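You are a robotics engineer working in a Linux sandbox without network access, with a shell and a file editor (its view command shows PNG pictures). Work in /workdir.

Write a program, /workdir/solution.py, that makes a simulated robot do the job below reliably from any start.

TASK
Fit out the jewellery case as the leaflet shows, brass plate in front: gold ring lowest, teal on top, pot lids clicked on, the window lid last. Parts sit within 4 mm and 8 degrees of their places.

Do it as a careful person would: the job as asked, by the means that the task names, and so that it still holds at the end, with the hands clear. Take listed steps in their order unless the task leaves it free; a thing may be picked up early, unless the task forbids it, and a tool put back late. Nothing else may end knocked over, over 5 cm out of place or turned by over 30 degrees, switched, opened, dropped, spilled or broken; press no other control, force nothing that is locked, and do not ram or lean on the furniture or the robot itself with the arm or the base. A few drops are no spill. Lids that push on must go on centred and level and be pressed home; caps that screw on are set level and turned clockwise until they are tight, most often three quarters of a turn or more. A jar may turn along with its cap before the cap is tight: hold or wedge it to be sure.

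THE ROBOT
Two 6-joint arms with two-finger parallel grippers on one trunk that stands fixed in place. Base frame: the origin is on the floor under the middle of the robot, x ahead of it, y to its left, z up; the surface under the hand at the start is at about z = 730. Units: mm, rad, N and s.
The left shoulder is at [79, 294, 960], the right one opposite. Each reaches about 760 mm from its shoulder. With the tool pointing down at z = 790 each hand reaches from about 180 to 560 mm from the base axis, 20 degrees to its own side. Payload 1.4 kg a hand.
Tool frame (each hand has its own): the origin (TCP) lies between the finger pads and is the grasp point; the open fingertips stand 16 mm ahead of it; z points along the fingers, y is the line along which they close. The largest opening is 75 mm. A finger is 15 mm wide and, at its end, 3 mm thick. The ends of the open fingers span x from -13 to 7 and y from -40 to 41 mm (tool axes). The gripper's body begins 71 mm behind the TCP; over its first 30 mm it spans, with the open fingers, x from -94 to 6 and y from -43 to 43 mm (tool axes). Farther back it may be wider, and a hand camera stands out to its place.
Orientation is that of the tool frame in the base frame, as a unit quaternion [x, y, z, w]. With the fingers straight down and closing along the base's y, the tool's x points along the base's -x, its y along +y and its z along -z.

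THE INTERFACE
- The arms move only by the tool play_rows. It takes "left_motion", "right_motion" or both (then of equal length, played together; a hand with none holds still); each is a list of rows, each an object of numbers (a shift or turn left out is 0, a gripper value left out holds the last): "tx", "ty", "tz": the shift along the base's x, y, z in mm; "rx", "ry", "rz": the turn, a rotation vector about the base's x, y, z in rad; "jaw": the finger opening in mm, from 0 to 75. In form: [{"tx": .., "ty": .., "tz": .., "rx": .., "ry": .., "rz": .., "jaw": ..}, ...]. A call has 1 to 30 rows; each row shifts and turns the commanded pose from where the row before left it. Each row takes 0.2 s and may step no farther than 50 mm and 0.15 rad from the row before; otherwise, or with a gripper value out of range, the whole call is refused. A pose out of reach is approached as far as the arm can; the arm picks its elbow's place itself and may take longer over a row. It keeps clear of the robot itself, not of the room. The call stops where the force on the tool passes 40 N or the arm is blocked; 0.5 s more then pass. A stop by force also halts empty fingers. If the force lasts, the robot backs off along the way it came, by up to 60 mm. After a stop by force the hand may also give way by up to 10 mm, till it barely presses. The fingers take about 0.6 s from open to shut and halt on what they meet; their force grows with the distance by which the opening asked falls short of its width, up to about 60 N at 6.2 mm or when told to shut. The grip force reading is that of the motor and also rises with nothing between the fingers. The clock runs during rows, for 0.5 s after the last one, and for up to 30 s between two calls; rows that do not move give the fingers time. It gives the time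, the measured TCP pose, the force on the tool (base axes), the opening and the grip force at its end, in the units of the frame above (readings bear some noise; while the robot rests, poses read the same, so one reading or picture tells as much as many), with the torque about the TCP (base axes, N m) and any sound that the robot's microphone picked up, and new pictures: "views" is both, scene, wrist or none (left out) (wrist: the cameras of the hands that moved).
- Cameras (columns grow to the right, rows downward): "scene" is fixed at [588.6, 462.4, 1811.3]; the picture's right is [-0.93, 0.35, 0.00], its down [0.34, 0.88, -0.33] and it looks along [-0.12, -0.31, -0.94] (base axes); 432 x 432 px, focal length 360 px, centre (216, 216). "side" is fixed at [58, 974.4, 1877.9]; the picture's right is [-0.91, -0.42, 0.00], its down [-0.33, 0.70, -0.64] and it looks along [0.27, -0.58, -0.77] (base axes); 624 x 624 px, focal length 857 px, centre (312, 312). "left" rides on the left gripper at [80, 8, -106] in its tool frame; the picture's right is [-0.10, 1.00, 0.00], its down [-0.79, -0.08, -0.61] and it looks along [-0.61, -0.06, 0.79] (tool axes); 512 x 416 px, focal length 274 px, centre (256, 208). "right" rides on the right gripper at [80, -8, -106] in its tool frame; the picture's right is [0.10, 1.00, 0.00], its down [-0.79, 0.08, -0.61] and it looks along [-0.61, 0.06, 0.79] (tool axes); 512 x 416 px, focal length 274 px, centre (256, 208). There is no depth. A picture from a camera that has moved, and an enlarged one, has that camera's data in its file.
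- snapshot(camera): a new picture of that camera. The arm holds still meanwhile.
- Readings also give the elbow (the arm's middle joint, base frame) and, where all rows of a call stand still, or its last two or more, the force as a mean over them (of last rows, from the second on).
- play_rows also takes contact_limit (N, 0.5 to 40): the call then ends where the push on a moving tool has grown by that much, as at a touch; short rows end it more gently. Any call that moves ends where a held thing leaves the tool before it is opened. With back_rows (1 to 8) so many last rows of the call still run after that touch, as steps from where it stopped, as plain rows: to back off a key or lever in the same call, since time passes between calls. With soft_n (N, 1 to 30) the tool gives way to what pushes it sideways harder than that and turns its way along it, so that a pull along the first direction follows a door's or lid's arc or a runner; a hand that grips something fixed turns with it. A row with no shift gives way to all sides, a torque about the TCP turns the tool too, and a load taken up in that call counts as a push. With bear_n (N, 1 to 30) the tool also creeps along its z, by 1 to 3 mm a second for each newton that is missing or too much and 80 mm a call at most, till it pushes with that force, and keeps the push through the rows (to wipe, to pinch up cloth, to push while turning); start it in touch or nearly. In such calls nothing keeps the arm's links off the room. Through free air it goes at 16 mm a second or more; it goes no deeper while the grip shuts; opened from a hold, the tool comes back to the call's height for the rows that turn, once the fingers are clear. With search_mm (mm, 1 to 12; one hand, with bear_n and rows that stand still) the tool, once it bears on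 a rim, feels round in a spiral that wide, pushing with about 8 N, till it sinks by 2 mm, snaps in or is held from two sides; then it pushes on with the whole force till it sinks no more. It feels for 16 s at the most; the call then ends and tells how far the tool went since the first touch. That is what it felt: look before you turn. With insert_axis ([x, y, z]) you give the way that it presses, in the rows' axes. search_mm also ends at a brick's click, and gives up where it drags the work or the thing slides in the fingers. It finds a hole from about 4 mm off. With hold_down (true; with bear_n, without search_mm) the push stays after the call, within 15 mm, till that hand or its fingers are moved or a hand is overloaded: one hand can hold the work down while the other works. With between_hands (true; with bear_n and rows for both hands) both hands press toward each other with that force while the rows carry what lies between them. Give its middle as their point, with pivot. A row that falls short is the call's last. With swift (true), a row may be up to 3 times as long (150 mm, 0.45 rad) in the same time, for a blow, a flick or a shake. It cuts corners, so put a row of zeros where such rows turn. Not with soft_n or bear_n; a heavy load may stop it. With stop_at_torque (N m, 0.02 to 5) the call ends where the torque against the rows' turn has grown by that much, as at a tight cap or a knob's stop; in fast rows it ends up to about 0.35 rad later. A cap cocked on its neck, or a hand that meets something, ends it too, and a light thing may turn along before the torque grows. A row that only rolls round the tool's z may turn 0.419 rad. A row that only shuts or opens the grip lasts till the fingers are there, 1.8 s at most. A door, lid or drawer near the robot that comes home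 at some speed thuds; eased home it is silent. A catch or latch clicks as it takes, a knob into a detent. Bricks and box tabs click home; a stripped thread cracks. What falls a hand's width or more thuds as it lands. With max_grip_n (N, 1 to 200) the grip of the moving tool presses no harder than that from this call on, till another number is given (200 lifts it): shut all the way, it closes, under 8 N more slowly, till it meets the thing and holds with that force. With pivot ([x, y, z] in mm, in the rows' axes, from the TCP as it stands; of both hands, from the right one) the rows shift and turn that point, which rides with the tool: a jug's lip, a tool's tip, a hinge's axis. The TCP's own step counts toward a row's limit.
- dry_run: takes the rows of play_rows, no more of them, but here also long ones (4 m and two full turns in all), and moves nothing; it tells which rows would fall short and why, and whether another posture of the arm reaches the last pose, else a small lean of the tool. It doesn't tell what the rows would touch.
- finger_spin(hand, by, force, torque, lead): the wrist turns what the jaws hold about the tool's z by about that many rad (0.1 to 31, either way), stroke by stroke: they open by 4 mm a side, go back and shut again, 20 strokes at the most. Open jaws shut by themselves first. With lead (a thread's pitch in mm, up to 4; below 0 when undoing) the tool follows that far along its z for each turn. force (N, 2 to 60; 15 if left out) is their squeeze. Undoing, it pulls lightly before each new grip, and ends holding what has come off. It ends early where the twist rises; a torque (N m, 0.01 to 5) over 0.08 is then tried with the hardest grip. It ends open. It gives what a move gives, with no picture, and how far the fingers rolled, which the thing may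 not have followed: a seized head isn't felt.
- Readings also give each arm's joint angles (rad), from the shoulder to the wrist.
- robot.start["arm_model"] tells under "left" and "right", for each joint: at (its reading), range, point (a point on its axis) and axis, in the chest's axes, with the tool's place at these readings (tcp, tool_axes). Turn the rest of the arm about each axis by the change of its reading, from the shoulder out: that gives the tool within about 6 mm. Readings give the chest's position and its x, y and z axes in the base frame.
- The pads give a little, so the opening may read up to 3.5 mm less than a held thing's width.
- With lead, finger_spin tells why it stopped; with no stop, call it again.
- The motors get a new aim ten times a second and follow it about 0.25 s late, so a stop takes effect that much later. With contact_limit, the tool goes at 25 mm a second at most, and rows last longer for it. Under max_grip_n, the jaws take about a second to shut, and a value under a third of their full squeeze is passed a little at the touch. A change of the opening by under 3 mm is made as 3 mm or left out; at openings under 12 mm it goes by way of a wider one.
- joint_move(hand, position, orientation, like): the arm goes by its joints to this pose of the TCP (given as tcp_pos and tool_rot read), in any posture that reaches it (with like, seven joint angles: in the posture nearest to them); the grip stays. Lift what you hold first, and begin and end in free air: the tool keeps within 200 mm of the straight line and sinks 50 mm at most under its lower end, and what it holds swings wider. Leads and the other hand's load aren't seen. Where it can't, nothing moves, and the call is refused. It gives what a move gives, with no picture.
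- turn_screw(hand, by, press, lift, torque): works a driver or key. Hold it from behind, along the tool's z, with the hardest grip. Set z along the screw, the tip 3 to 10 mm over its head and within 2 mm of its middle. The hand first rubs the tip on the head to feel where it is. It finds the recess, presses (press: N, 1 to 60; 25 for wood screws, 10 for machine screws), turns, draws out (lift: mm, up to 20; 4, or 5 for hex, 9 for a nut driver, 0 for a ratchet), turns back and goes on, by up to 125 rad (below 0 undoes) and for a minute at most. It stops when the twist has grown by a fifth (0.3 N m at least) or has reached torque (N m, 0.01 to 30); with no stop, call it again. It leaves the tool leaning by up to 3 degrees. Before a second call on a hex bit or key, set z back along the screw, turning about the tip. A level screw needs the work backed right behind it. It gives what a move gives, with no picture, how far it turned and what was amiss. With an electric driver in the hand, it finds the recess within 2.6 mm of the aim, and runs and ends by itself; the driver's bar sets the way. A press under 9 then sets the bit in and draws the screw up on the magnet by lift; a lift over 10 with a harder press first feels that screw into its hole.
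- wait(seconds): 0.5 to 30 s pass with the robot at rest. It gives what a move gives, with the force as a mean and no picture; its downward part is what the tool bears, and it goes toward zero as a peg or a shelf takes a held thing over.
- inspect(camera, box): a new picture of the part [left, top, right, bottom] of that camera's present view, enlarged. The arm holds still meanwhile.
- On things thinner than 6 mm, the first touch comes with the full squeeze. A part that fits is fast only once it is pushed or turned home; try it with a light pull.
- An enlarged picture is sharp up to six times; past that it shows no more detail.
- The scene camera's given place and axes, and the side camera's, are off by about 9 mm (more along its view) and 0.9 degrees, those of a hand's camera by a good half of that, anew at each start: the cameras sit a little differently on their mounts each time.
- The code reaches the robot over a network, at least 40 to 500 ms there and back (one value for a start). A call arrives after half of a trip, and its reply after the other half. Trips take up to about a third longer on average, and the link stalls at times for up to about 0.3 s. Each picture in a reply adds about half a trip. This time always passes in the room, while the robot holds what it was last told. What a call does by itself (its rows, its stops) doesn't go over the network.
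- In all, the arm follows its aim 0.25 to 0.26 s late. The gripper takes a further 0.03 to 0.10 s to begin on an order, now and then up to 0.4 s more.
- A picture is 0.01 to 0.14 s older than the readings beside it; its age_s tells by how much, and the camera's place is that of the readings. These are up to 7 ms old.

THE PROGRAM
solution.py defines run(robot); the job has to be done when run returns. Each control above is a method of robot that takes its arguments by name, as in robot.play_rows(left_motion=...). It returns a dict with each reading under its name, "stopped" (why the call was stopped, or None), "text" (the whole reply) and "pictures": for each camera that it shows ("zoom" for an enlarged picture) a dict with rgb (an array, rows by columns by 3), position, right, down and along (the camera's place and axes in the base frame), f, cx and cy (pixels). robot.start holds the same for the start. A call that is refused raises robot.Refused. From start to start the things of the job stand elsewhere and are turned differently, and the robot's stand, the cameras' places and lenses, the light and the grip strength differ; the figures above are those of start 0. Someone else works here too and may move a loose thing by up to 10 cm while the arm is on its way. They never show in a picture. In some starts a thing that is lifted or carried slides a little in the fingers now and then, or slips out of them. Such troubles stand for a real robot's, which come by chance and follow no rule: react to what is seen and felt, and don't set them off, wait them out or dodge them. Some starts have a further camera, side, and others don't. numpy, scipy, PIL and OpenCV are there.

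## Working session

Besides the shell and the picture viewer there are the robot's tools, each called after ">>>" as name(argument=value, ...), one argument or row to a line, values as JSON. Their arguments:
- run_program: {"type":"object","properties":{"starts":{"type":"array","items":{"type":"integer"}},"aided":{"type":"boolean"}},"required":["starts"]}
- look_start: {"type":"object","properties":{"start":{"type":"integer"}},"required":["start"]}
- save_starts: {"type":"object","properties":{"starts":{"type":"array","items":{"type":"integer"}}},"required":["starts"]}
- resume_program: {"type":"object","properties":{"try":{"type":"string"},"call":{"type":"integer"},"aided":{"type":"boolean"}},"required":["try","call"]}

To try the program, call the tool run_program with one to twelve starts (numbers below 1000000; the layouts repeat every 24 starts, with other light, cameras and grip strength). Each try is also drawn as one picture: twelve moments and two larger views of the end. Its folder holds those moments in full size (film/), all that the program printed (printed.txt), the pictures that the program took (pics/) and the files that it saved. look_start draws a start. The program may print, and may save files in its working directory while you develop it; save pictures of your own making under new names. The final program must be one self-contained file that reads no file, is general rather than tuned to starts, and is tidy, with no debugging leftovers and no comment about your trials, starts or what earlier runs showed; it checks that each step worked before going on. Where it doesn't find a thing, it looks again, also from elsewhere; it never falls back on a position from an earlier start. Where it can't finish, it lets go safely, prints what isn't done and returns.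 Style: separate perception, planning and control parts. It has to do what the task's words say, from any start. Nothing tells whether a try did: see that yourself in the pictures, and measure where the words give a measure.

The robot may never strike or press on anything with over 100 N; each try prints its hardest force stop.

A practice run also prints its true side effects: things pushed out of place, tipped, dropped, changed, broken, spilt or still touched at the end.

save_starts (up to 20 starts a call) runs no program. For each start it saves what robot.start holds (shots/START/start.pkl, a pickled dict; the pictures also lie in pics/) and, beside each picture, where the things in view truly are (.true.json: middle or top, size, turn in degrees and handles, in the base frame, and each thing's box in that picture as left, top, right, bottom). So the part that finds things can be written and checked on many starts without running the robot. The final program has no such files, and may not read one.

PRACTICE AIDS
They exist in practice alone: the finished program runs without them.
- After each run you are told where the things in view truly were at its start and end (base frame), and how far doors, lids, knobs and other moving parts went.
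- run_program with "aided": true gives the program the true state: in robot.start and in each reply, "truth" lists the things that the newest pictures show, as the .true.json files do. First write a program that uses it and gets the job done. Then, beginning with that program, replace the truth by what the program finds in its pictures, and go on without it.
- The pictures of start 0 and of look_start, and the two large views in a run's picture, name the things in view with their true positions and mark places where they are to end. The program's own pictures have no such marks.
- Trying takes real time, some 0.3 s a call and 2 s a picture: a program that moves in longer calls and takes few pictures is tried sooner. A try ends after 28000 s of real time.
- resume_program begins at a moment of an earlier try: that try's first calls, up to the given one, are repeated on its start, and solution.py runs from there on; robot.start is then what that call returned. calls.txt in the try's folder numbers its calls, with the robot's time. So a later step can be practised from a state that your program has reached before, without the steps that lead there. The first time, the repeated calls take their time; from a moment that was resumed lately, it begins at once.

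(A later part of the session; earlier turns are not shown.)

```bash
cd /workdir && cat src/70_job.py
```

```text
# ============================================================================ the job

SURE, GOOD = 0.42, 0.72


class Job:
    """Looks, picks, places and checks, one part after the other."""

    def __init__(self, robot):
        self.hands = [Hand(robot, side) for side in ('left', 'right')]
        self.hands[1].partner, self.hands[0].partner = self.hands
        self.scene = Scene(standing(400, 130, MAT))
        self.busy, self.helper = set(self.hands), None

    # ------------------------------------------------------------------ moving about

    def travel(self, hand, goal, **options):
        """Take a hand, and the part that it holds, to a tool pose; the other hand gets out of the way first."""
        for other in self.busy - {hand}:
            self.park(other)
        self.busy.add(hand)
        hand.travel(route(hand, goal, self.scene, hand.cargo), **options)

    def park(self, hand):
        side = np.sign(hand.kinematics.base[1])
        hand.travel(route(hand, shift([250, side * 560, 1000]) @ tool_axes(side * 0.9, 0.1), self.scene))
        self.busy.discard(hand)
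        self.helper = None

    def look_from(self, hand, q, jaw=75):
        self.travel(hand, hand.kinematics.pose(q), jaw=jaw, look=True)
        return hand.view()

    def nearest_hand(self, point):
        return min(self.hands, key=lambda hand: norm(point - hand.kinematics.base))

    # ------------------------------------------------------------------ finding things

    def sight_case(self, hand, reach, swing):
        """Add what the hand's camera sees of the empty case and of the fingers to the calibration."""
        view = hand.view()
        fingers, case = find_fingers(view, hand), find_case(view, self.scene.case, reach, swing)
        log('  sight', hand.side, round(fingers.support * 100), round(case.support * 100), case.count, difference(case.pose, self.scene.case)[:3]) #dev
        if fingers.support > 0.5:
            hand.calibration.finger_sightings.append(sighting_of(hand, view, fingers, [0.3] * 3 + [0.002] * 3))
        if case.support < 0.5 or case.count < 150:
            return False
        hand.calibration.case_sightings.append(sighting_of(hand, view, case, [0.4] * 3 + [0.0015] * 3))
        self.scene.case = calibrate([each.calibration for each in self.hands], case.pose if reach > 100 else self.scene.case)
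        self.scene.table = self.scene.case.copy()
        return True

    def calibrate(self, hand, spots, reach):
        """Find the case by looking at some spots, then learn the arm's errors from views of it."""
        known = []
        for spot in spots:
            q, _ = lookout(hand, self.scene, spot + grid(span(reach / 2, reach / 2), span(reach, reach), [30]), known, MAT + 170)
            if q is not None:
                known.append(self.look_from(hand, q))
                if self.sight_case(hand, reach + 30, 0.2):
                    break
        else:
            raise Trouble('the case was not found')
        for count, q in enumerate(calibration_tour(hand, self.scene, 6)):
            self.look_from(hand, q, jaw=(55, 35, 75)[count % 3])
            self.sight_case(hand, 30 if count < 2 else 15, 0.1 * (count < 2))
        if len(hand.calibration.case_sightings) < 4:
            raise Trouble(f'the {hand.side} camera did not see the case often enough')

    def scan(self, hand, spots, views, enough, most):
        """Take further views of some spots for as long as they add enough."""
        for _ in range(most):
            q, gain = lookout(hand, self.scene, spots, views)
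            log('  scan', hand.side, round(gain * 100)) #dev
            if gain < enough:
                break
            views.append(self.look_from(hand, q, jaw=0))

    def scan_table(self, hand, views, enough):
        spots = apply(self.table_area[0], grid(*(span(half, 45) for half in self.table_area[1]), [15]))
        mine = [self.nearest_hand(spot) is hand and not self.scene.within_case(shift(spot)) for spot in spots]
        self.scan(hand, spots[mine], views, enough, 5)

    @property
    def table_area(self):
        return self.scene.table @ shift([-40, -30, 0]), (230, 450)

    def survey(self):
        """Calibrate both arms and find every part."""
        scene, views = self.scene, []
        for hand in self.hands:
            if hand is self.hands[0]:
                self.calibrate(hand, [np.array([500, y, MAT]) for y in (130, 130, 280, 0, -150)], 150)
            else:
                self.calibrate(hand, [scene.case[:3, 3]] * 3, 40)
            self.scan_table(hand, views, 0.05)
        model = Scene(scene.case)
        model.add_rack(np.eye(4))
        rack = model.loaded_rack()
        large, small = [rack, scene.parts[-1]], scene.parts[3:-1]
        for swing in (0.1, 0.5, np.pi):
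            large = find_parts(views, scene, large, self.table_area, swing)
            if rack.pose is not None and scene.rack is None:
                scene.add_rack(rack.pose)
            small = find_parts(views, scene, small, self.table_area)
            if not large + small:
                keep('survey', views, scene.bodies()) #dev
                return order_by_reach(self.hands, scene)
            for hand in self.hands[::-1]:
                self.scan_table(hand, views, 0.008)
        raise Trouble('not found: ' + ', '.join(part.name for part in large + small))

    def search(self, hand, part):
        """Find a part that is not where it was: first round there, then all over the table."""
        scene, last = self.scene, part.pose
        area, views = (standing(*last[:2, 3], MAT, np.arctan2(last[1, 0], last[0, 0])), (120, 120)), [hand.view()]
        spots = apply(area[0], grid(span(120, 40), span(120, 40), [15]))
        for _ in range(3):
            self.scan(hand, spots, views, 0.01, 1)
            if not find_parts(views, scene, [part], area):
                return
        for each in self.hands:
            self.scan_table(each, views, 0.03)
            if not find_parts(views, scene, [part], self.table_area):
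                return
        part.pose = last
        raise Trouble(f'the {part.name} was not found again')

    def spot(self, view, part, reach, swing=0.2):
        """Look for a loose part near where it was last seen; tells whether it is there."""
        if part.racked:
            score, fit = locate(view, self.scene.loaded_rack(), self.scene.rack.pose, reach, [], swing / 3)
            log('  rack', round(score * 100), fit.count, difference(fit.pose, self.scene.rack.pose) * [1, 1, 1, 57, 57, 57]) #dev
            if score > SURE:
                self.scene.move_rack(fit.pose)
            return score > SURE
        score, fit = locate(view, part, part.pose, reach, self.scene.bodies(but=part), swing)
        log('  spot', part.name, round(score * 100), fit.count, difference(fit.pose, part.pose) * [1, 1, 1, 57, 57, 57]) #dev
        if score > SURE:
            part.pose = nearest_twin(part.kind, fit.pose, part.pose)
        return score > SURE

    def spot_neighbours(self, view, part, offset):
        """Bring the things near a part up to date, which were thought to be off by about the same offset."""
        for other in self.scene.parts:
            if other is not part and not other.inside and other.kind.radius < 50 and norm(other.pose[:2, 3] - part.pose[:2, 3]) < 200:
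                if view.sees(apply(shift(offset) @ other.pose, other.shape.core)).mean() > 0.8:
                    self.spot(view, other, 8 + norm(offset))

    def sure_case(self, views, others, but, reach):
        fit = fit_case(views, self.scene, others, but, reach)
        log('  case', round(fit.support * 100), fit.count, difference(fit.pose, self.scene.case) * [1, 1, 1, 1e3, 1e3, 1e3]) #dev
        if fit.support < 0.35 or fit.count < 40:
            keep('lost case', views, [Body(CASE, fit.pose)]) #dev
            raise Trouble('the case is not where it was')
        return fit.pose

    def call_helper(self, hand, part):
        """Have the other hand's camera watch the held part, if it can get there."""
        helper = hand.partner
        q = watch_post(helper, hand, self.scene, part, shift(Z * part.kind.gates[0][0]) @ nearest_twin(part.kind, destination(self.scene, part), part.pose))
        log('  helper', None if q is None else (helper.kinematics.pose(q) @ helper.calibration.mount)[:3, 3] - part.pose[:3, 3]) #dev
        if q is not None:
            self.busy.add(helper)
            helper.travel(route(helper, helper.kinematics.pose(q), self.scene), jaw=75)
            self.helper = helper

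    def watch_load(self, hand, views, part, slide):
        """Bring the grip up to date; tells how far the part has slid in it."""
        guess = hand.pose @ inverse(hand.grasp.pose)
        score, fit = fit_load(views, part, hand.pose, guess, self.scene.bodies(but=part), slide)
        step = difference(inverse(hand.pose) @ fit.pose, inverse(hand.grasp.pose))
        log('  load', round(score * 100), fit.count, step * [1, 1, 1, 1e3, 1e3, 1e3], 'gap', hand.gap) #dev
        part.pose = fit.pose if score > 0.3 else guess
        hand.grasp = hand.grasp._replace(pose=inverse(part.pose) @ hand.pose)
        return max(norm(step[:3]), 40 * norm(step[3:]))

    def watch(self, hand, part, slide=3):
        """Look at the held part and at the place where it is going."""
        scene, part.pose = self.scene, hand.pose @ inverse(hand.grasp.pose)
        views = [hand.view(), hand.closeup(apply(hand.pose, [12, 0, 22]))] if part.kind.radius < 50 else [hand.view()]
        scene.move_case(self.sure_case(views, [part.body], part, 12 if slide > 3 else 3))
        if self.helper:
            view = self.helper.closeup(apply(part.pose, 10 * Z), 2 * part.kind.radius + 110)
            view.hands.append(hand.body)
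            view.move(scene.case @ inverse(self.sure_case([view], [part.body], part, 12)))
            view.hands[1] = hand.body
            views.append(view)
        slid = self.watch_load(hand, views, part, slide)
        for other in part.onto:
            fit = refine(views[1:], other.shape, other.pose, belief([0.7, 0.7, 0.4, 0.01, 0.01, 0.02]), scene.bodies(but=other), reaches=(6, 4, 3))
            log('  onto', round(fit.support * 100), fit.count, difference(fit.pose, other.pose) * [1, 1, 1, 1e3, 1e3, 1e3]) #dev
            other.pose = fit.pose
        keep('watch ' + part.name, views, scene.bodies()) #dev
        return slid

    # ------------------------------------------------------------------ taking and placing

    def approach(self, part, aside):
        """Bring the best hand over a part and make sure where that is; gives the move to be made."""
        for _ in range(6):
            move = plan_move(self.hands, self.scene, part, aside=aside)
            if not move:
                return None
            log(' plan', part.name, describe(move, part, self.scene)) #dev
            hand, before = move.hand, part.pose
            self.travel(hand, hover_over(part.pose @ move.start @ move.grasp.pose), jaw=75, look=True)
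            if part.inside:
                return move
            if self.spot(hand.view(), part, 22):
                self.spot_neighbours(hand.view(), part, part.pose[:3, 3] - before[:3, 3])
                keep('hover ' + part.name, [hand.view()], self.scene.bodies()) #dev
            else:
                keep('gone ' + part.name, [hand.view()], self.scene.bodies()) #dev
                self.search(hand, part)
                continue
            step = difference(part.pose, before)
            if norm(step[:3]) < 5 and norm(step[3:]) < 0.07:
                return move
        raise Trouble(f'the {part.name} does not stay in one place')

    def pick(self, part, move):
        """Come down on a part, grip it and lift it."""
        hand, width = move.hand, move.grasp.width
        tool = part.pose @ move.start @ move.grasp.pose
        rise = apply(part.pose, part.shape.hull)[:, 2].max() + 4 - apply(tool, Gripper.TIP * Z)[2]
        part.failures.append((hand.side, tool))
        hand.set_jaw(move.opening)
        hand.go(straight(hand.pose, shift(Z * rise) @ tool), speed=14)
        if part.inside:
            self.scene.move_case(self.sure_case([hand.view()], [part.body], part, 6))
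        else:
            view = hand.view() if part.kind.radius > 50 else hand.closeup(apply(tool, 10 * Z))
            found = self.spot(view, part, 4, 0.05)
            keep('pick ' + part.name, [view], [part.body]) #dev
            if not found:
                raise Trouble(f'the {part.name} is not under the hand')
        tool = part.pose @ move.start @ move.grasp.pose
        leeway = np.clip((move.opening - width) / 8, 0.6, 1.3)
        tolerance = [leeway, leeway, 1.5, 0.015, 0.015, 0.015]
        hand.trim(shift(Z * rise) @ tool, Gripper.TIP * Z, tolerance)
        if hand.sink(tool, Gripper.TIP * Z, tolerance, 6) > 4.2:
            raise Trouble(f'the fingers did not get down beside the {part.name}')
        hand.set_jaw(0, max_grip_n=part.kind.squeeze)
        log('  gap', hand.gap, 'of', width, hand.reply[hand.side + '_gripper_force']) #dev
        if not width - 4.8 < hand.gap < width + 2.5:
            raise Trouble(f'the fingers did not close on the {part.name}')
        hand.grasp, hand.load, part.inside, part.racked = move.grasp, part, False, False
        part.failures.pop()
        hand.rise()

    def let_go(self, hand, opening):
        hand.relax()
        hand.set_jaw(opening)
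        hand.grasp = hand.load = None
        hand.rise()

    def carry(self, part, move, aside):
        """Bring a held part over the end of its move; if it has slid on the way, the move is planned anew."""
        hand = move.hand
        for _ in range(4):
            release = move.release if move.halt else destination(self.scene, part) @ move.release
            self.travel(hand, hover_over(release @ hand.grasp.pose, hand.cargo), look=True)
            if not hand.holding:
                raise Trouble(f'the {part.name} has left the fingers')
            part.pose = hand.pose @ inverse(hand.grasp.pose)
            if part.kind.watched and not move.halt and not self.helper:
                self.call_helper(hand, part)
            slid = self.watch_load(hand, [hand.view()], part, 8) if move.halt else self.watch(hand, part, 8)
            if slid < (4 if part.kind.radius < 50 else 8):
                break
            move = plan_move(self.hands, self.scene, part, hand, aside) or move
            log(' replan', part.name, describe(move, part, self.scene)) #dev
        return move

    def put_down(self, part, move):
        """Set a held part down at a halt."""
        hand = move.hand
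        tool = move.release @ hand.grasp.pose
        hand.go(straight(hand.pose, shift(Z * 12) @ tool), speed=14)
        hand.sink(shift(-12 * Z) @ tool, np.zeros(3), [1.5, 1.5, 1, 0.02, 0.02, 0.03])
        pose = hand.pose @ inverse(hand.grasp.pose)
        self.let_go(hand, move.parting)
        part.pose = pose if tilt_of(pose) > 0.7 else standing(*pose[:2, 3], lowest(part.shape, pose), yaw_of(pose))

    def tool_over(self, hand, part, release, height, bias=np.zeros(3)):
        """The tool pose that has the held part at a height over its release pose; the bias is a shift along, across and about z."""
        goal = nearest_twin(part.kind, destination(self.scene, part) @ release, part.pose)
        axes = frame(self.scene.case[:3, :3], goal[:3, 3]) @ turn(Z * yaw_of(part.place))
        return axes @ standing(*bias[:2], height, bias[2]) @ inverse(axes) @ goal @ hand.grasp.pose

    def line_up(self, hand, part, tool):
        point = inverse(hand.grasp.pose)[:3, 3]
        log('  line up', hand.miss(tool, point) * [1, 1, 1, 1e3, 1e3, 1e3]) #dev
        if norm(hand.miss(tool, point)[:3]) > 4:
            hand.go(straight(hand.pose, tool), speed=8, free=False)
        hand.trim(tool, point, part.kind.tolerance, 3)

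    def work_past(self, hand, part, release, axis):
        """Rub a held part over what it has caught on; tells whether it has dropped."""
        kind = part.kind
        self.watch(hand, part)
        sides = np.eye(3)[[axis, 1 - axis]]
        lack = (inverse(part.pose) @ self.tool_over(hand, part, release, 0) @ inverse(hand.grasp.pose))[:3, 3]
        sides[0] *= np.sign(lack[axis]) or 1
        biases = [size * side for side, sizes in zip(sides, [(1.2, -1.2, 2.2, -2.2), (1.2, -1.2)]) for size in sizes]
        if len(kind.feet) != 2:
            biases = [np.zeros(3), *(biases[k] for k in (0, 4, 1, 5, 2, 3))]
        return hand.rub([self.tool_over(hand, part, release, 0, bias) for bias in biases], apply(inverse(hand.grasp.pose), kind.feet))

    def insert(self, part, move):
        """Lower a held part to its place, lining it up afresh above everything that it could catch on."""
        hand, kind = move.hand, part.kind
        floor = lowest(part.shape, move.release)
        gates = [(height - floor, axis) for height, axis in kind.gates if height > floor]
        stops = [height + 4 for height, _ in gates[:2]] + [4] * (not kind.snug) + [-1]
        self.line_up(hand, part, self.tool_over(hand, part, move.release, stops[0] + 1))
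        for above, below in itertools.pairwise(stops):
            free = False
            for _ in range(8):
                if not free:
                    self.watch(hand, part)
                    self.line_up(hand, part, self.tool_over(hand, part, move.release, above))
                short = hand.sink(self.tool_over(hand, part, move.release, below), inverse(hand.grasp.pose)[:3, 3], kind.tolerance, kind.stride)
                if short < 4.2:
                    break
                free = self.work_past(hand, part, move.release, min(gates, key=lambda gate: abs(gate[0] - below - short))[1])
                if not free:
                    self.line_up(hand, part, self.tool_over(hand, part, move.release, above + 2))
            else:
                raise Trouble(f'the {part.name} does not go in')
        self.watch(hand, part)
        log('  seated', difference(part.pose, nearest_twin(kind, destination(self.scene, part) @ move.release, part.pose)) * [1, 1, 1, 1e3, 1e3, 1e3]) #dev
        if kind is POT_LID:
            self.click_on(hand, part)
        pose = hand.pose @ inverse(hand.grasp.pose)
        self.let_go(hand, move.parting)
        part.pose, part.inside = nearest_twin(kind, destination(self.scene, part), pose), True

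    def click_on(self, hand, part):
        """Press a pot lid harder and harder until it clicks."""
        for _ in range(4):
            clicked = hand.press(part.pose[:3, 3], -Z * 7)
            log('  pressed', difference(hand.pose, part.pose @ hand.grasp.pose) * [1, 1, 1, 1e3, 1e3, 1e3], hand.force) #dev
            if clicked:
                return

    # ------------------------------------------------------------------ checking

    def good_view(self, part, known=()):
        """A hand whose camera has been brought to where it shows a part well."""
        spots = apply(part.pose, part.shape.core[:6])
        for hand in self.busy if not known else ():
            if sight((hand.pose @ hand.calibration.mount)[None], spots)[0].mean() > 0.85 and hand.gap > 70:
                return hand
        options = [(hand, *lookout(hand, self.scene, spots, known)) for hand in self.hands]
        hand, q, _ = max(options, key=lambda option: option[2] * (1 + 0.5 * (option[0] in self.busy)))
        self.look_from(hand, q)
        return hand

    def examine(self, part):
        """Look where a part has come to rest in the case, twice if it seems amiss; gives its error as a share of what is allowed."""
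        scene, closeups = self.scene, []
        for _ in range(2):
            hand, before = self.good_view(part, closeups), scene.case
            views = [hand.view(), hand.closeup(apply(part.pose, 15 * Z), max(135, 2.4 * part.kind.radius))]
            scene.move_case(self.sure_case(views, [part.body], part, 8))
            for view in closeups:
                view.move(scene.case @ inverse(before))
            closeups.append(views[1])
            score, fit = fit_seated(closeups, part, scene.bodies(but=part))
            goal = nearest_twin(part.kind, scene.case @ part.place, fit.pose)
            step = difference(fit.pose, goal)
            error = max(norm(step[:3]) / 4, norm(step[3:]) / (8 * DEG))
            log(' examine', part.name, hand.side, round(score * 100), fit.count, step * [1, 1, 1, 57, 57, 57]) #dev
            keep('examine ' + part.name, views, scene.bodies(but=part) + [Body(part.shape, fit.pose)]) #dev
            if score > SURE and error < GOOD:
                break
        part.pose = fit.pose
        return error if score > 0.3 else np.inf

    # ------------------------------------------------------------------ step by step

    def move_part(self, part, aside=False):
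        """Make one move with a part: to its place or to a halt."""
        holder = next((hand for hand in self.hands if hand.grasp), None)
        if holder:
            part, aside = holder.load, aside or holder.load is not part
            move = plan_move(self.hands, self.scene, part, holder, aside)
        else:
            move = self.approach(part, aside)
        if not move:
            blocker = None if aside or holder else find_blocker(self.hands, self.scene, part)
            if not blocker:
                raise Trouble(f'no arm can take the {part.name} to its place')
            return self.move_part(blocker, aside=True)
        if not holder:
            self.pick(part, move)
        move = self.carry(part, move, aside)
        (self.put_down if move.halt else self.insert)(part, move)

    def recover(self):
        """After a step that went wrong: draw the hands up, and look for a part that one of them has lost."""
        for hand in self.busy - {self.helper}:
            lost = hand.load if hand.grasp and not hand.holding else None
            if lost:
                lost.pose, hand.grasp, hand.load = hand.pose @ inverse(hand.grasp.pose), None, None
            elif not hand.grasp and hand.gap < 70:
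                hand.set_jaw(hand.gap + 10)
            hand.rise()
            if lost:
                log('LOST', lost.name, lost.pose[:3, 3]) #dev
                self.search(hand, lost)

    def fit_in(self, part):
        """Bring a part to its place and see that it is there, trying again where something goes wrong."""
        repairs = 0
        for _ in range(10):
            try:
                if part.inside:
                    error = self.examine(part)
                    repairs += 1
                    if error < GOOD or (error < 1.1 and (repairs > 2 or not plan_move(self.hands, self.scene, part))):
                        return
                self.move_part(part)
            except Trouble as trouble:
                log('TROUBLE', trouble) #dev
                self.recover()
        raise Trouble(f'the {part.name} could not be brought to its place')

    def do(self):
        if self.scene.rack is None: #dev
            self.survey()
        for part in self.scene.parts:
            if part.inside: continue #dev
            checkpoint(self, part) #dev
            self.fit_in(part)
        for hand in list(self.busy):
            self.park(hand)
```

```bash
cd /workdir && cat src/20_arm.py src/22_calib.py src/40_survey.py
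```

```text
# ============================================================================ models of the arms

JOINTS = [0, 1, 3, 4, 5, 6]
STAND_TOP = 876.0


def _spin(axis, angles):
    """Rotation matrices about one coordinate axis for an array of angles."""
    i, j = (axis + 1) % 3, (axis + 2) % 3
    out = np.zeros(np.shape(angles) + (3, 3))
    out[..., axis, axis] = 1
    out[..., i, i] = out[..., j, j] = np.cos(angles)
    out[..., j, i] = np.sin(angles)
    out[..., i, j] = -out[..., j, i]
    return out


def stand_room(points):
    """How far points are from where the robot halts before its own stand: the top plate and the two pedestals on it."""
    x, y, z = np.moveaxis(points, -1, 0)
    plate = np.max([x - 163, z - STAND_TOP, np.abs(y) - 450], axis=0)
    return np.minimum(plate, np.maximum(np.hypot(x - 60, np.abs(y) - 300) - 75, z - 1060))


class Kinematics:
    """A yaw joint, three pitch joints, a side joint and a roll joint, solved in closed form.

    Angles are counted right-handed from the pose with arm and tool pointing straight up.
    """

    ZERO = np.array([0, 0, 0, 0, np.pi / 2, 0])

    def __init__(self, start, side):
        model = start['arm_model'][side]
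        points = np.array(model['point'])[JOINTS] + np.round(start['chest position'])
        axes = unit(np.array(model['axis'])[JOINTS])
        motion, at, along = np.eye(4), [], []
        for point, axis, angle in zip(points, axes, self.ZERO - np.array(model['at'])[JOINTS]):
            at.append(apply(motion, point))
            along.append(motion[:3, :3] @ axis)
            motion = motion @ turn(axis * angle, point)
        tcp = apply(motion, model['tcp'] + np.round(start['chest position']))
        wrist = np.r_[at[5][:2], at[4][2]]
        self.signs = np.sign(np.sum(along * np.array([Z, Y, Y, Y, X, Z]), axis=1))
        self.limits = np.sort(self.angles(np.array(model['range']).T), axis=0)
        self.base = np.r_[at[0][:2], at[1][2]]
        self.links = np.diff([self.base, at[1], at[2], at[3], wrist, tcp], axis=0) * [1, 0, 1]
        self.straight = -np.arctan2(self.links[2, 0], self.links[2, 2])

    def angles(self, readings):
        return (np.asarray(readings)[..., JOINTS] - self.ZERO) * self.signs

    def chain(self, q):
        """The tool pose, a point on each joint axis, and the axes."""
        rotation, point, points, axes = np.eye(3), self.base, [], []
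        for axis, angle, link in zip((2, 1, 1, 1, 0, 2), q, (0, 1, 2, 3, None, 4)):
            points.append(point)
            axes.append(rotation[:, axis])
            rotation = rotation @ _spin(axis, angle)
            if link is not None:
                point = point + rotation @ self.links[link]
        return frame(rotation, point), np.array(points), np.array(axes)

    def pose(self, q):
        return self.chain(q)[0]

    def jacobian(self, q, point=None):
        pose, points, axes = self.chain(q)
        point = pose[:3, 3] if point is None else point
        return np.vstack([np.cross(axes, point - points).T, axes.T])

    def solve(self, poses):
        """Elbow-up joint angles for one pose or many, and how far they are from any limit."""
        rotation = poses[..., :3, :3]
        wrist = poses[..., :3, 3] - rotation @ self.links[4] - self.base
        heading = np.arctan2(wrist[..., 1], wrist[..., 0])
        local = _spin(2, -heading) @ rotation
        pitch = np.arctan2(local[..., 0, 2], local[..., 2, 2]) % (2 * np.pi)
        out = np.hypot(wrist[..., 0], wrist[..., 1]) - self.links[0, 0] - self.links[3, 2] * np.sin(pitch)
        up = wrist[..., 2] - self.links[3, 2] * np.cos(pitch)
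        upper, fore = norm(self.links[1]), norm(self.links[2])
        cosine = (out ** 2 + up ** 2 - upper ** 2 - fore ** 2) / (2 * upper * fore)
        bend = np.arccos(np.clip(cosine, -1, 1))
        shoulder = np.arctan2(out, up) - np.arctan2(fore * np.sin(bend), upper + fore * np.cos(bend))
        elbow = bend + self.straight
        q = np.stack([heading, shoulder, elbow, pitch - shoulder - elbow,
                      -np.arcsin(np.clip(local[..., 1, 2], -1, 1)),
                      np.arctan2(local[..., 1, 0], local[..., 1, 1])], -1)
        room = np.minimum(q - self.limits[0], self.limits[1] - q).min(-1)
        return q, np.minimum(room, np.where(cosine < 1, bend - 0.2, 0.8 - cosine))

    def confined(self, q):
        """The nearest joint angles that the arm can be told to take."""
        low = self.limits[0].copy()
        low[2] = self.straight + 0.1
        return np.clip(q, low + 0.005, self.limits[1] - 0.005)

    def nearest(self, pose):
        """Joint angles for a pose; where it is out of reach, the tool leans as little as will bring it there."""
        across = unit(np.cross(Z, pose[:3, 3] - self.base))
        q, room = self.solve(pose)
        if room < 0.03:
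            leans = np.array(sorted(span(0.6, 0.01), key=abs))
            q, room = self.solve(np.array([turn(across * lean, pose[:3, 3]) @ pose for lean in leans]))
            q = q[np.argmax(np.minimum(room, 0.03) - 0.1 * np.abs(leans))]
        return self.confined(q)

    def limbs(self, q):
        """Balls, as centre and radius, that cover the arm and its hand."""
        pose, points, _ = self.chain(q)
        spine = np.vstack([np.linspace(a, b, 7) for a, b in itertools.pairwise(points[1:5])])
        return np.vstack([np.c_[spine, np.full(len(spine), 50)], np.pad(apply(pose, Gripper(75).skin()[::5]), ((0, 0), (0, 1)), constant_values=8)])

    def weight_torques(self, q):
        """Roughly what the arm's own weight puts on each joint, in N m."""
        pose, points, axes = self.chain(q)
        masses = [(1.3, points[1:3].mean(0), 2), (1.0, points[2:4].mean(0), 3), (0.6, points[3:5].mean(0), 4),
                  (0.25, apply(pose, [-44, 0, -130]), 5), (0.7, apply(pose, [-40, 0, -80]), 6)]
        torques = np.zeros(6)
        for mass, centre, carriers in masses:
            lever = centre - points[:carriers]
            torques[:carriers] += 0.00981 * mass * (lever[:, 0] * axes[:carriers, 1] - lever[:, 1] * axes[:carriers, 0])
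        return torques

    def motor_angles(self, reply, side):
        """The joint readings, sharpened by the finer readings of the tool and the elbow."""
        q = self.angles(reply[f'{side}_joint angles'])
        tool = frame(Rotation.from_quat(reply[f'{side}_tool_rot']).as_matrix(), reply[f'{side}_tcp_pos'])
        pose, points, _ = self.chain(q)
        rows = np.vstack([self.jacobian(q), self.jacobian(q, points[2])[:3] * [1, 1, 0, 0, 0, 0], np.eye(6)])
        misses = np.r_[difference(tool, pose), reply[f'{side}_elbow'] - points[2], np.zeros(6)]
        noise = np.repeat([0.12, 0.0009, 0.15, 0.0006], [3, 3, 3, 6])
        return q + np.linalg.lstsq(rows / noise[:, None], misses / noise, rcond=None)[0]


Sighting = namedtuple('Sighting', 'motor slack camera information')


class Calibration:
    """Where an arm's links and camera truly are, given what its motors read.

    Each joint has an offset, gives under the arm's weight, and has play; the camera sits a
    little off its place. All of these are fitted to sightings of the case and of the fingers.
    """

    MEAN = np.array([[0] * 6, [0, 1.5e-3, 1.5e-3, 4e-3, 4e-3, 0], [3.2e-3, 1.5e-3, 1e-3, 1e-3, 3e-3, 1.7e-3], [0] * 6])
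    SPREAD = np.array([[0.02, 0.02, 0.02, 0.05, 0.05, 0.05], [1e-6, 1e-3, 1.5e-3, 8e-3, 8e-3, 1e-6], [1e-3] * 6,
                       [4, 4, 4, 0.006, 0.006, 0.006]])

    def __init__(self, kinematics, start, side):
        picture = start['pictures'][side]
        axes = Rotation.from_matrix(np.array([picture['right'], picture['down'], picture['along']]).T)
        self.kinematics = kinematics
        self.nominal = inverse(kinematics.pose(kinematics.motor_angles(start, side))) @ frame(axes.as_matrix(), picture['position'])
        self.case_sightings, self.finger_sightings = [], []
        self.adopt(np.zeros(self.MEAN.size))

    def adopt(self, deviations):
        self.deviations = deviations
        self.offset, self.flex, self.play, seat = self.MEAN + self.SPREAD * deviations.reshape(self.MEAN.shape)
        self.mount = nudged(self.nominal, seat)

    def bias(self, q):
        return self.offset + self.flex * self.kinematics.weight_torques(q)

    def links(self, motor, slack):
        """The links' angles; slack tells, from -1 to 1, where in its play each motor stands."""
        return motor + self.bias(motor) - self.play * slack

    def misses(self, case):
        """How far each sighting is from what this calibration predicts, in standard deviations."""
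        out = []
        for sighting in self.case_sightings:
            camera = self.kinematics.pose(self.links(sighting.motor, sighting.slack)) @ self.mount
            out.append(sighting.information @ difference(inverse(case) @ camera @ inverse(sighting.camera), np.eye(4)))
        for sighting in self.finger_sightings:
            out.append(sighting.information @ difference(self.mount @ inverse(sighting.camera), np.eye(4)))
        return np.array(out).reshape(-1, 6)


def sighting_of(hand, view, fit, sigmas):
    """The camera's pose in the frame of a fitted shape, weighted for the fit and for further noise."""
    axes = np.kron(np.eye(2), fit.pose[:3, :3])
    spread = np.linalg.inv(axes.T @ fit.information @ axes + belief([30] * 3 + [0.2] * 3)) + np.diag(np.square(sigmas))
    weight = np.linalg.cholesky(np.linalg.inv(spread)).T
    return Sighting(hand.motor, hand.slack, inverse(fit.pose) @ view.camera, weight)


def calibrate(calibrations, case):
    """Fit the arms' calibrations and the level case's pose to all sightings; gives that pose."""
    def unpack(x):
        for calibration, deviations in zip(calibrations, x[4:].reshape(len(calibrations), -1)):
            calibration.adopt(deviations)
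        return standing(*x[:3], x[3] / 100)

    def residuals(x):
        pose = unpack(x)
        misses = np.vstack([calibration.misses(pose) for calibration in calibrations])
        softened = misses / (1 + np.sum(misses ** 2, axis=1, keepdims=True) / 60) ** 0.25
        return np.r_[softened.ravel(), x[4:], (x[2] - MAT) / 2]

    guess = np.r_[case[:3, 3], 100 * yaw_of(case), np.ravel([calibration.deviations for calibration in calibrations])]
    return unpack(least_squares(residuals, guess, max_nfev=8, ftol=1e-4).x)


class Friction:
    """How far each motor's aim must lead it for the joint to move; learnt from every free move."""

    # Per joint: lead in the direction of travel, steady sag, and the growth of both with the load.
    MEAN = np.array([[5, 0, 0, 0], [25, -4, 2, -1], [17, 0, 0, 0], [21, -2, 0, 0], [16, 0, 0, 0], [15, 0, 0, 0]]) / 1e3
    SPREAD = np.array([[2, 1.5, 0.1, 0.1], [5, 6, 1.2, 1.2], [4, 5, 0.1, 0.1], [4, 3, 5, 5], [4, 2, 0.1, 0.1], [3, 2, 0.1, 0.1]]) / 1e3
    NOISE = np.array([2, 4, 5, 4, 2, 2.5]) / 1e3
    USUAL_LOAD = np.array([0, 10, 5.3, 0.3, 0, 0])

    def __init__(self, kinematics):
        self.kinematics = kinematics
        self.terms = self.MEAN.copy()
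        self.spread = np.array([np.diag(row ** 2) for row in self.SPREAD])

    def _features(self, q, direction):
        load = self.kinematics.weight_torques(q) - self.USUAL_LOAD
        return np.c_[direction, np.ones(6), direction * load, load]

    def lead(self, q, direction):
        return np.sum(self.terms * self._features(q, direction), axis=1)

    def learn(self, q, direction, lead):
        for joint, features in enumerate(self._features(q, direction)):
            if direction[joint]:
                gain = self.spread[joint] @ features
                variance = features @ gain + self.NOISE[joint] ** 2
                surprise = np.clip(lead[joint] - features @ self.terms[joint], *(2 * np.sqrt(variance) * np.array([-1, 1])))
                self.terms[joint] += gain * surprise / variance
                self.spread[joint] += np.diag(self.SPREAD[joint] ** 2) / 300 - np.outer(gain, gain) / variance


def find_fingers(view, hand):
    """The fit of the open fingers in the hand's own picture."""
    shape, tool = Gripper(hand.gap).edges(), hand.pose
    bare = View(hand.picture, view.camera)
    offsets = grid(span(9, 1), span(9, 1), span(12, 3)) @ view.camera[:3, :3].T
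    scores = bare.match(bare.outline(shape, tool), offsets, 1.5)
    prior = belief([5, 5, 5, 0.008, 0.008, 0.008])
    return refine([bare], shape, shift(offsets[scores.argmax()]) @ tool, prior, expected=tool)


def find_case(view, guess, reach, swing):
    """The fit of the empty case near a guess, in a picture whose camera may be some degrees off."""
    tile = min(reach, 60)
    poses = [shift([x, y, 0]) @ guess @ turn(Z * yaw)
             for x, y in grid(*[span(reach, 2 * tile)] * 2) for yaw in span(swing, 0.05)]
    found = sweep([view], CASE, poses, grid(span(tile, 3), span(tile, 3), [0]), 3, keep=6)
    prior = belief([40, 40, 25, 0.1, 0.1, 0.1])
    fits = [refine([view], CASE, pose, prior, reaches=(12, 9, 6, 4, 3, 2.5)) for _, pose in found]
    return max(fits, key=lambda fit: fit.support * fit.count / (fit.count + 60))



def appraise(view, part, fit, others):
    """How surely a fitted pose is that of the part, by its edges and its colour, from 0 to 1."""
    core = apply(fit.pose, part.shape.core)
    seen = view.sees(core, others, border=1)
    if seen.sum() < 5:
        return 0.0
    colour = view.likeness(part.colour, core[seen]).mean()
    return fit.support * fit.count / (fit.count + 8) * min(1.0, colour / 0.7)


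def locate(view, part, guess, reach, others, swing=0.0):
    """The best fit of a part that rests within so many mm and rad of a guess, and its score."""
    scale, size = view.scale(guess[:3, 3]), part.kind.radius
    step = max(1.5 / scale, reach / 14)
    centre = apply(guess, part.shape.core.mean(0))
    poses = [turn(Z * yaw, centre) @ guess for yaw in span(swing * (not part.kind.round or tilt_of(guess) > 0.15), 2.5 * step / size)]
    prior = belief([10, 10, 4, part.kind.wobble, part.kind.wobble, 0.15])
    fits = settle([view], part.shape, poses, grid(span(reach, step), span(reach, step), span(4, 4)), step, prior, others)
    return max(((appraise(view, part, fit, others), fit) for fit in fits), key=lambda item: item[0])


def view_worth(views, points, others):
    """How well each view shows each group of points."""
    return np.array([view.sees(points.reshape(-1, 3), others).reshape(points.shape[:2]).mean(1) ** 3 * view.scale(points.mean(1))
                     for view in views])


def hunches(views, part, area, swing, others):
    """Poses, best first, at which edges and colour suggest a part in an area (pose, half sizes) of the table."""
    kind, (middle, halves) = part.kind, area
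    tile, step = np.clip(kind.radius, 40, 100), np.clip(kind.radius / 15, 2, 4)
    spots = apply(middle, grid(span(halves[0] + tile / 2, tile), span(halves[1] + tile / 2, tile), [0]))
    worth = view_worth(views, spots[:, None] + grid(span(tile / 2, tile / 2), span(tile / 2, tile / 2), [15]), others)
    yaws = span(swing, min(2.5 * step / kind.radius, 0.6))
    attitudes = np.array([standing(0, 0, 0, yaw_of(middle) + yaw) @ rest for rest in kind.rests for yaw in yaws
                          if tilt_of(rest) > 0.1 or abs(yaw) <= np.pi / len(kind.twins)])
    cores = apply(attitudes, part.shape.core[:24])
    coarse, fine = (grid(span(tile / 2, each), span(tile / 2, each), [0]) for each in (min(10, kind.radius / 3), step))
    found = []
    for spot, worths in zip(spots, worth.T):
        for view in [views[k] for k in np.argsort(-worths)[:2] if worths[k] > 0.2]:
            if view.likeness(part.colour, spot + coarse + cores[0, :4, None]).max() < 0.5:
                continue
            colours = view.likeness(part.colour, spot + cores[:, None] + coarse[:, None]).mean(2).max(1)
            for k in np.flatnonzero(colours > max(0.4, 0.8 * colours.max())):
                outline = view.outline(part.shape, shift(spot) @ attitudes[k], spacing=5.0)
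                scores = (view.match(outline, fine, max(1, round(step * view.scale(spot)))) / (len(outline.points) + 12)
                          * np.minimum(view.likeness(part.colour, spot + cores[k] + fine[:, None]).mean(1) / 0.7, 1))
                found.append((scores.max(), shift(spot + fine[scores.argmax()]) @ attitudes[k]))
    return [pose for score, pose in sorted(found, key=lambda item: -item[0]) if score > 0.1]


def overlap(part, pose, bodies):
    """The share of a part at a pose that would be inside other bodies."""
    core = apply(pose, part.shape.core)
    return max([np.mean(body.distance(core, 2) < 0.5) for body in bodies], default=0)


def candidates(views, part, area, swing, others, count):
    """Scores and poses of the likeliest finds of a part, each tested in the views that show it best."""
    tried, found = [], []
    for pose in hunches(views, part, area, swing, others):
        rivals = [other for other in tried if norm(apply(other, part.shape.core.mean(0)) - apply(pose, part.shape.core.mean(0))) < 20]
        if len(tried) >= count or len(rivals) >= len(part.kind.rests) or any(abs(tilt_of(other) - tilt_of(pose)) < 0.5 for other in rivals):
            continue
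        tried.append(pose)
        worths = view_worth(views, apply(pose, part.shape.core[None, :30]), others)[:, 0]
        best = [k for k in np.argsort(-worths)[:3] if worths[k] > max(0.2, 0.4 * worths.max())]
        results = [locate(views[k], part, pose, 10, others, 3 / part.kind.radius) for k in best]
        if results:
            scores = np.array([score for score, _ in results])
            found.append(((scores.max() + scores.mean()) / 2, results[(scores * worths[best] ** 0.3).argmax()][1].pose))
    return found


def find_parts(views, scene, parts, area, swing=np.pi):
    """Give those of the parts a pose that the views show in an area of the table; returns the others."""
    for part in parts:
        part.pose = None
    others, finds = [Body(CASE, scene.case)], []
    for _, alike in itertools.groupby(parts, lambda part: (part.kind, part.colour)):
        alike = list(alike)
        finds += [(score, pose, alike) for score, pose in candidates(views, alike[0], area, swing, others, 2 + 2 * len(alike) * len(alike[0].kind.rests))]
    for score, pose, alike in sorted(finds, key=lambda item: -item[0]):
        if alike: log('  find', alike[0].name, round(score * 100), pose[:3, 3], round(tilt_of(pose) / DEG)) #dev
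        if alike and score > 0.42 and overlap(alike[0], pose, scene.bodies()) < 0.2 and not scene.within_case(pose):
            alike.pop(0).pose = pose
    return [part for part in parts if part.pose is None]


def fit_case(views, scene, others=(), but=None, reach=12):
    """The fit of the case with its contents, within so many mm of where it was last seen."""
    shape, prior = scene.filled_case(but), belief([8, 8, 6, 0.015, 0.015, 0.03])
    poses = [scene.case @ turn(Z * yaw) for yaw in span(reach / 400, 0.03)]
    fits = settle(views[:1], shape, poses, grid(span(reach, 1.5), span(reach, 1.5), span(min(reach, 6), 3)), 1.5, prior, others, keep=2)
    best = max(fits, key=lambda fit: fit.support)
    return refine(views, shape, best.pose, prior, others, reaches=(3.5, 2.5)) if len(views) > 1 else best


def fit_seated(views, part, others):
    """The fit of a part in the case, at its last pose or else aside of it or higher up, and its score."""
    prior, results = belief([6, 6, 3, 0.1, 0.1, 0.1]), []
    for reach, heights, step in ((4, [0, 3], 1.0), (14, np.arange(0, 37, 3), 1.5)):
        poses = [part.pose @ turn(Z * yaw) for yaw in span(0.02 * reach * (not part.kind.round), 2.5 * step / part.kind.radius)]
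        fits = settle(views, part.shape, poses, grid(span(reach, step), span(reach, step), heights), step, prior, others)
        results += [(max(appraise(view, part, fit, others) for view in views), fit) for fit in fits]
        if max(score for score, _ in results) > 0.5:
            break
    return max(results, key=lambda item: item[0])


def fit_load(views, part, tool, guess, others, slide):
    """The fit of a held part that may have slid by some mm between the pads, and its score."""
    poses = [turn(tool[:3, 1] * angle, tool[:3, 3]) @ guess for angle in span(slide / 35, 2.0 / part.kind.radius)]
    prior = belief([2.5, 0.5, 2.5, 0.015, 0.06, 0.02], tool)
    fits = [refine(views, part.shape, guess, prior, others, reaches=(6, 4, 3, 2.5))]
    fits += settle(views, part.shape, poses, grid(span(slide, 1), [0], span(slide, 1)) @ tool[:3, :3].T, 1, prior, others, keep=2)
    best = int(np.argmax([fit.support + 0.02 * (fit is fits[0]) for fit in fits]))
    return max(appraise(view, part, fits[best], others) for view in views), fits[best]
```

```bash
cd /workdir && cat dev/harness.py dev/mk.py exp/e10.py exp/e16.py; ls runs | tail -20
```

```text
import time,pickle,base64,traceback,zlib,os
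np.set_printoptions(precision=1,suppress=True,linewidth=220,floatmode='fixed',sign=' ')
_out=open('out.txt','w');_t0=time.time();_kept=[];_creeps=[];_R=None;os.makedirs('k',exist_ok=True)
def log(*a): print('%d|'%(_R.calls if _R else 0),*a,file=_out,flush=True)
class Proxy:
    def __init__(s,robot,start,calls): s.r=robot;s.start=start;s.Refused=robot.Refused;s.calls=calls;s.time=0;s.truth={}
    def __getattr__(s,n):
        def f(**k):
            s.calls+=1
            r=getattr(s.r,n)(**k);s.time=r.get('time',s.time)
            for p in (r.get('pictures') or {}).values(): p['call']=s.calls
            extra=[l[:260] for l in r['text'].split('\n') if l.strip() and not l.startswith(('picture','left joints allow','right joints allow','time:','stops so far','left_','right_','chest '))]
            if n not in('inspect','snapshot') and (r.get('stopped') or extra): log('   TEXT',r.get('stopped'),extra)
            if r.get('truth'): s.truth=r['truth']
            return r
        return f
_vi=View.__init__
def _vinit(s,picture,camera,hands=()): _vi(s,picture,camera,hands);s.call=picture.get('call',0)
View.__init__=_vinit
def keep(tag,views,bodies):
    ims=[]
    for v in views:
        im=np.ascontiguousarray(v.rgb[:,:,::-1])
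        for b in bodies:
            if not v.sees(apply(b.pose,b.shape.ridges[::7,:3])).any(): continue
            for p in v.outline(b.shape,b.pose,[o for o in bodies if o is not b],spacing=6).pixels: cv2.circle(im,tuple(int(round(c*16)) for c in p),10,(0,255,255),-1,cv2.LINE_AA,4)
        cv2.putText(im,'%d %s'%(v.call,tag),(3,410),0,.5,(255,255,255),1);ims.append(im)
    while len(ims)>2 and len(ims)%3: ims.append(ims[0]*0)
    cv2.imwrite('k/%04d.jpg'%_R.calls,np.vstack([np.hstack(ims[i:i+3]) for i in range(0,len(ims),3)]),[1,88])
    _kept.append((tag,_R.calls,[(v.call,v.camera,v.focal,v.centre,[(h.pose,h.shape.gap) for h in v.hands]) for v in views],scene_state(_J.scene),[h.grasp and tuple(h.grasp) for h in _J.hands]))
def describe(m,p,sc):
    t=p.pose@m.start@m.grasp.pose;g=(m.release if m.halt else destination(sc,p)@m.release)
    rel='halt(%d,%d)t%d'%(*g[:2,3],tilt_of(g)/DEG) if m.halt else 'h%d t%d'%(lowest(p.shape,m.release)+.5,tilt_of(m.release)/DEG+.5)
    mis=min(norm(difference(m.start@tw,np.eye(4))[3:]) for tw in p.kind.twins)/DEG
    return '%s w%d o%d s%d/%d%s %s c%.1f'%(m.hand.side[0].upper(),m.grasp.width,m.opening,np.arccos(min(1,-t[2,2]))/DEG+.5,np.arccos(min(1,-(g@m.grasp.pose)[2,2]))/DEG+.5,' mis%d'%mis if mis>1 else '',rel,m.cost)
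def scene_state(sc): return dict(case=sc.case,table=sc.table,rack=sc.rack and sc.rack.pose,parts=[(p.name,p.place,p.pose,p.inside,[sc.parts.index(o) for o in p.onto],p.racked) for p in sc.parts])
def scene_from(st):
    sc=Scene(st['case']);sc.table=st['table'];sc.rack=None if st['rack'] is None else Body(RACK,st['rack']);pool=sc.parts;sc.parts=[]
    for name,place,pose,inside,onto,*racked in st['parts']:
        p=next(q for q in pool if q.name==name);pool.remove(p);p.pose=pose;p.inside=inside;p.racked=racked[0] if racked else 'divider' in name
        if p.kind is ROLL: p.place=place
        sc.parts.append(p)
    for p,t in zip(sc.parts,st['parts']): p.onto=[sc.parts[k] for k in t[4]]
    return sc
def light(r): return {k:v for k,v in r.items() if k not in('pictures','truth')}
class Stop(Exception): pass
def checkpoint(job,part):
    if part.inside: return
    k=job.scene.parts.index(part)
    start=light(_R.start);start['pictures']={s:{a:b for a,b in _R.start['pictures'][s].items() if a!='rgb'} for s in('left','right')}
    st=dict(start=start,calls=_R.calls,scene=scene_state(job.scene),busy=[h in job.busy for h in job.hands],
            hands=[dict(command=h.command,heading=h.heading,motor=h.motor,aim=h.aim,slack=h.slack,reply=light(h.reply),dev=h.calibration.deviations,terms=h.friction.terms,spread=h.friction.spread) for h in job.hands])
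    pickle.dump(st,open('ck%d.pkl'%k,'wb'));pickle.dump(_kept,open('kept.pkl','wb'));pickle.dump(_creeps,open('creeps.pkl','wb'))
    log('=== %d %s  sim %d real %d cpu %d'%(k,part.name,_R.time,time.time()-_t0,time.process_time()))
    if k>=STOP: raise Stop
def run(robot):
    global _R,_J
    st=pickle.loads(zlib.decompress(base64.b64decode(STATE))) if STATE else None
    if st:
        for p in st['start']['pictures'].values(): p['rgb']=np.zeros((416,512,3),np.uint8)
    _R=Proxy(robot,st['start'] if st else robot.start,st['calls'] if st else 0);_J=job=Job(_R)
    if st:
        job.scene=scene_from(st['scene']);job.busy={h for h,b in zip(job.hands,st['busy']) if b}
        for h,d in zip(job.hands,st['hands']):
            h.motor,h.aim,h.slack,h.reply,h.picture=d['motor'],d['aim'],d['slack'],d['reply'],None;h.command=d.get('command',h.kinematics.pose(d['aim']));h.calibration.adopt(d['dev']);h.heading=d.get('heading',STILL);h.friction.terms,h.friction.spread=d['terms'],d['spread']
    try: experiment(job) if 'experiment' in globals() else job.finish() if hasattr(job,'finish') else job.do()
    except Stop: pass
    except Exception: log(traceback.format_exc());print(traceback.format_exc()[-300:])
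    log('END sim %d real %d cpu %d'%(_R.time,time.time()-_t0,time.process_time()));pickle.dump(_kept,open('kept.pkl','wb'));pickle.dump(_creeps,open('creeps.pkl','wb'))
"""mk.py [stop=K] [from=RUN:K] [extra.py]  -> solution.py with the dev harness"""
import sys,glob,base64,zlib,pickle,py_compile
s=''.join(open(f).read() for f in sorted(glob.glob('/workdir/src/*.py')));stop=99;state='';extra=''
for a in sys.argv[1:]:
    if a.startswith('stop='): stop=int(a[5:])
    elif a.startswith('from='):
        run,k=a[5:].split(':');run=glob.glob(f'/workdir/runs/{run}*')[0];raw=open(f'{run}/ck{k}.pkl','rb').read();state=base64.b64encode(zlib.compress(raw)).decode();print('resume',run,'call',pickle.loads(raw)['calls'])
    else: extra+=open(a).read()
open('/workdir/solution.py','w').write(s+open('/workdir/dev/harness.py').read()+f'\nSTOP={stop}\nSTATE={state!r}\n'+extra)
py_compile.compile('/workdir/solution.py',doraise=True)

def experiment(job):
    job.survey()
    sc=job.scene
    for part in sc.parts:
        if part.kind in (POST,RING,POT,POT_LID,WINDOW_LID):
            checkpoint(job,part);job.fit_in(part)
    for hand in list(job.busy): job.park(hand)

def experiment(job):
    job.scene=Scene(standing(600,130,MAT));h=job.hands[0];E=np.eye(6);rng=np.random.default_rng(0);rec=[]
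    job.travel(h,shift([480,120,880])@tool_axes(-0.3,0.15));h.relax()
    F=np.array([7,32,13,15,18,15])*1e-3;SAG=np.array([0,-4,-2,0,0,0])*1e-3
    def go(tag,aims,target):
        m0=h.motor.copy();h.play(aims);rec.append((tag,m0,target,h.motor.copy(),np.array(aims)))
    # swings of the wrist joints
    for tag,stroke,hold in(('swing12',.012,2),('swing20',.02,2)):
        for i in range(16):
            U=np.array([0,0,0,1,1,1.]);d=U*np.where(i%2,1,-1)*np.array([1,1,1,1,(-1)**(i//2),1]);m=h.motor;t=m+U*rng.uniform(-.004,.004,6)
            go(tag,[t+SAG-d*(stroke+F)]*2+[t+SAG+d*F]*(hold+1)+[t+SAG],t)
    # fresh hops of single joints from rest
    for j,size in((1,.008),(1,.014),(2,.012),(0,.006),(3,.012),(4,.012)):
        for i in range(10):
            d=E[j]*(1 if i%4<2 else -1);m=h.motor;t=m+d*size
            go('hop%d %g'%(j,size),[t+SAG+d*F]*3+[t+SAG],t)
    # steps down with three joints
    for i in range(12):
        s=np.linalg.solve(h.kinematics.jacobian(h.q),np.r_[0,0,-6 if i%6<3 else 6,0,0,0]);d=np.sign(s)*(np.abs(s)>1e-3);m=h.motor;t=m+s
        go('three',[m+SAG+d*F*.7]+[t+SAG+d*F]*3+[t+SAG],t)
    pickle.dump(rec,open('rec.pkl','wb'))
018_start9
019_start9
020_start9
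021_start9
022_start9
023_start9
024_start0
024_start12
024_start19
024_start22
024_start3
024_start9
025_start1
025_start2
026_start1
027_start1
028_start1
029_start1
030_start1
030_start2
```

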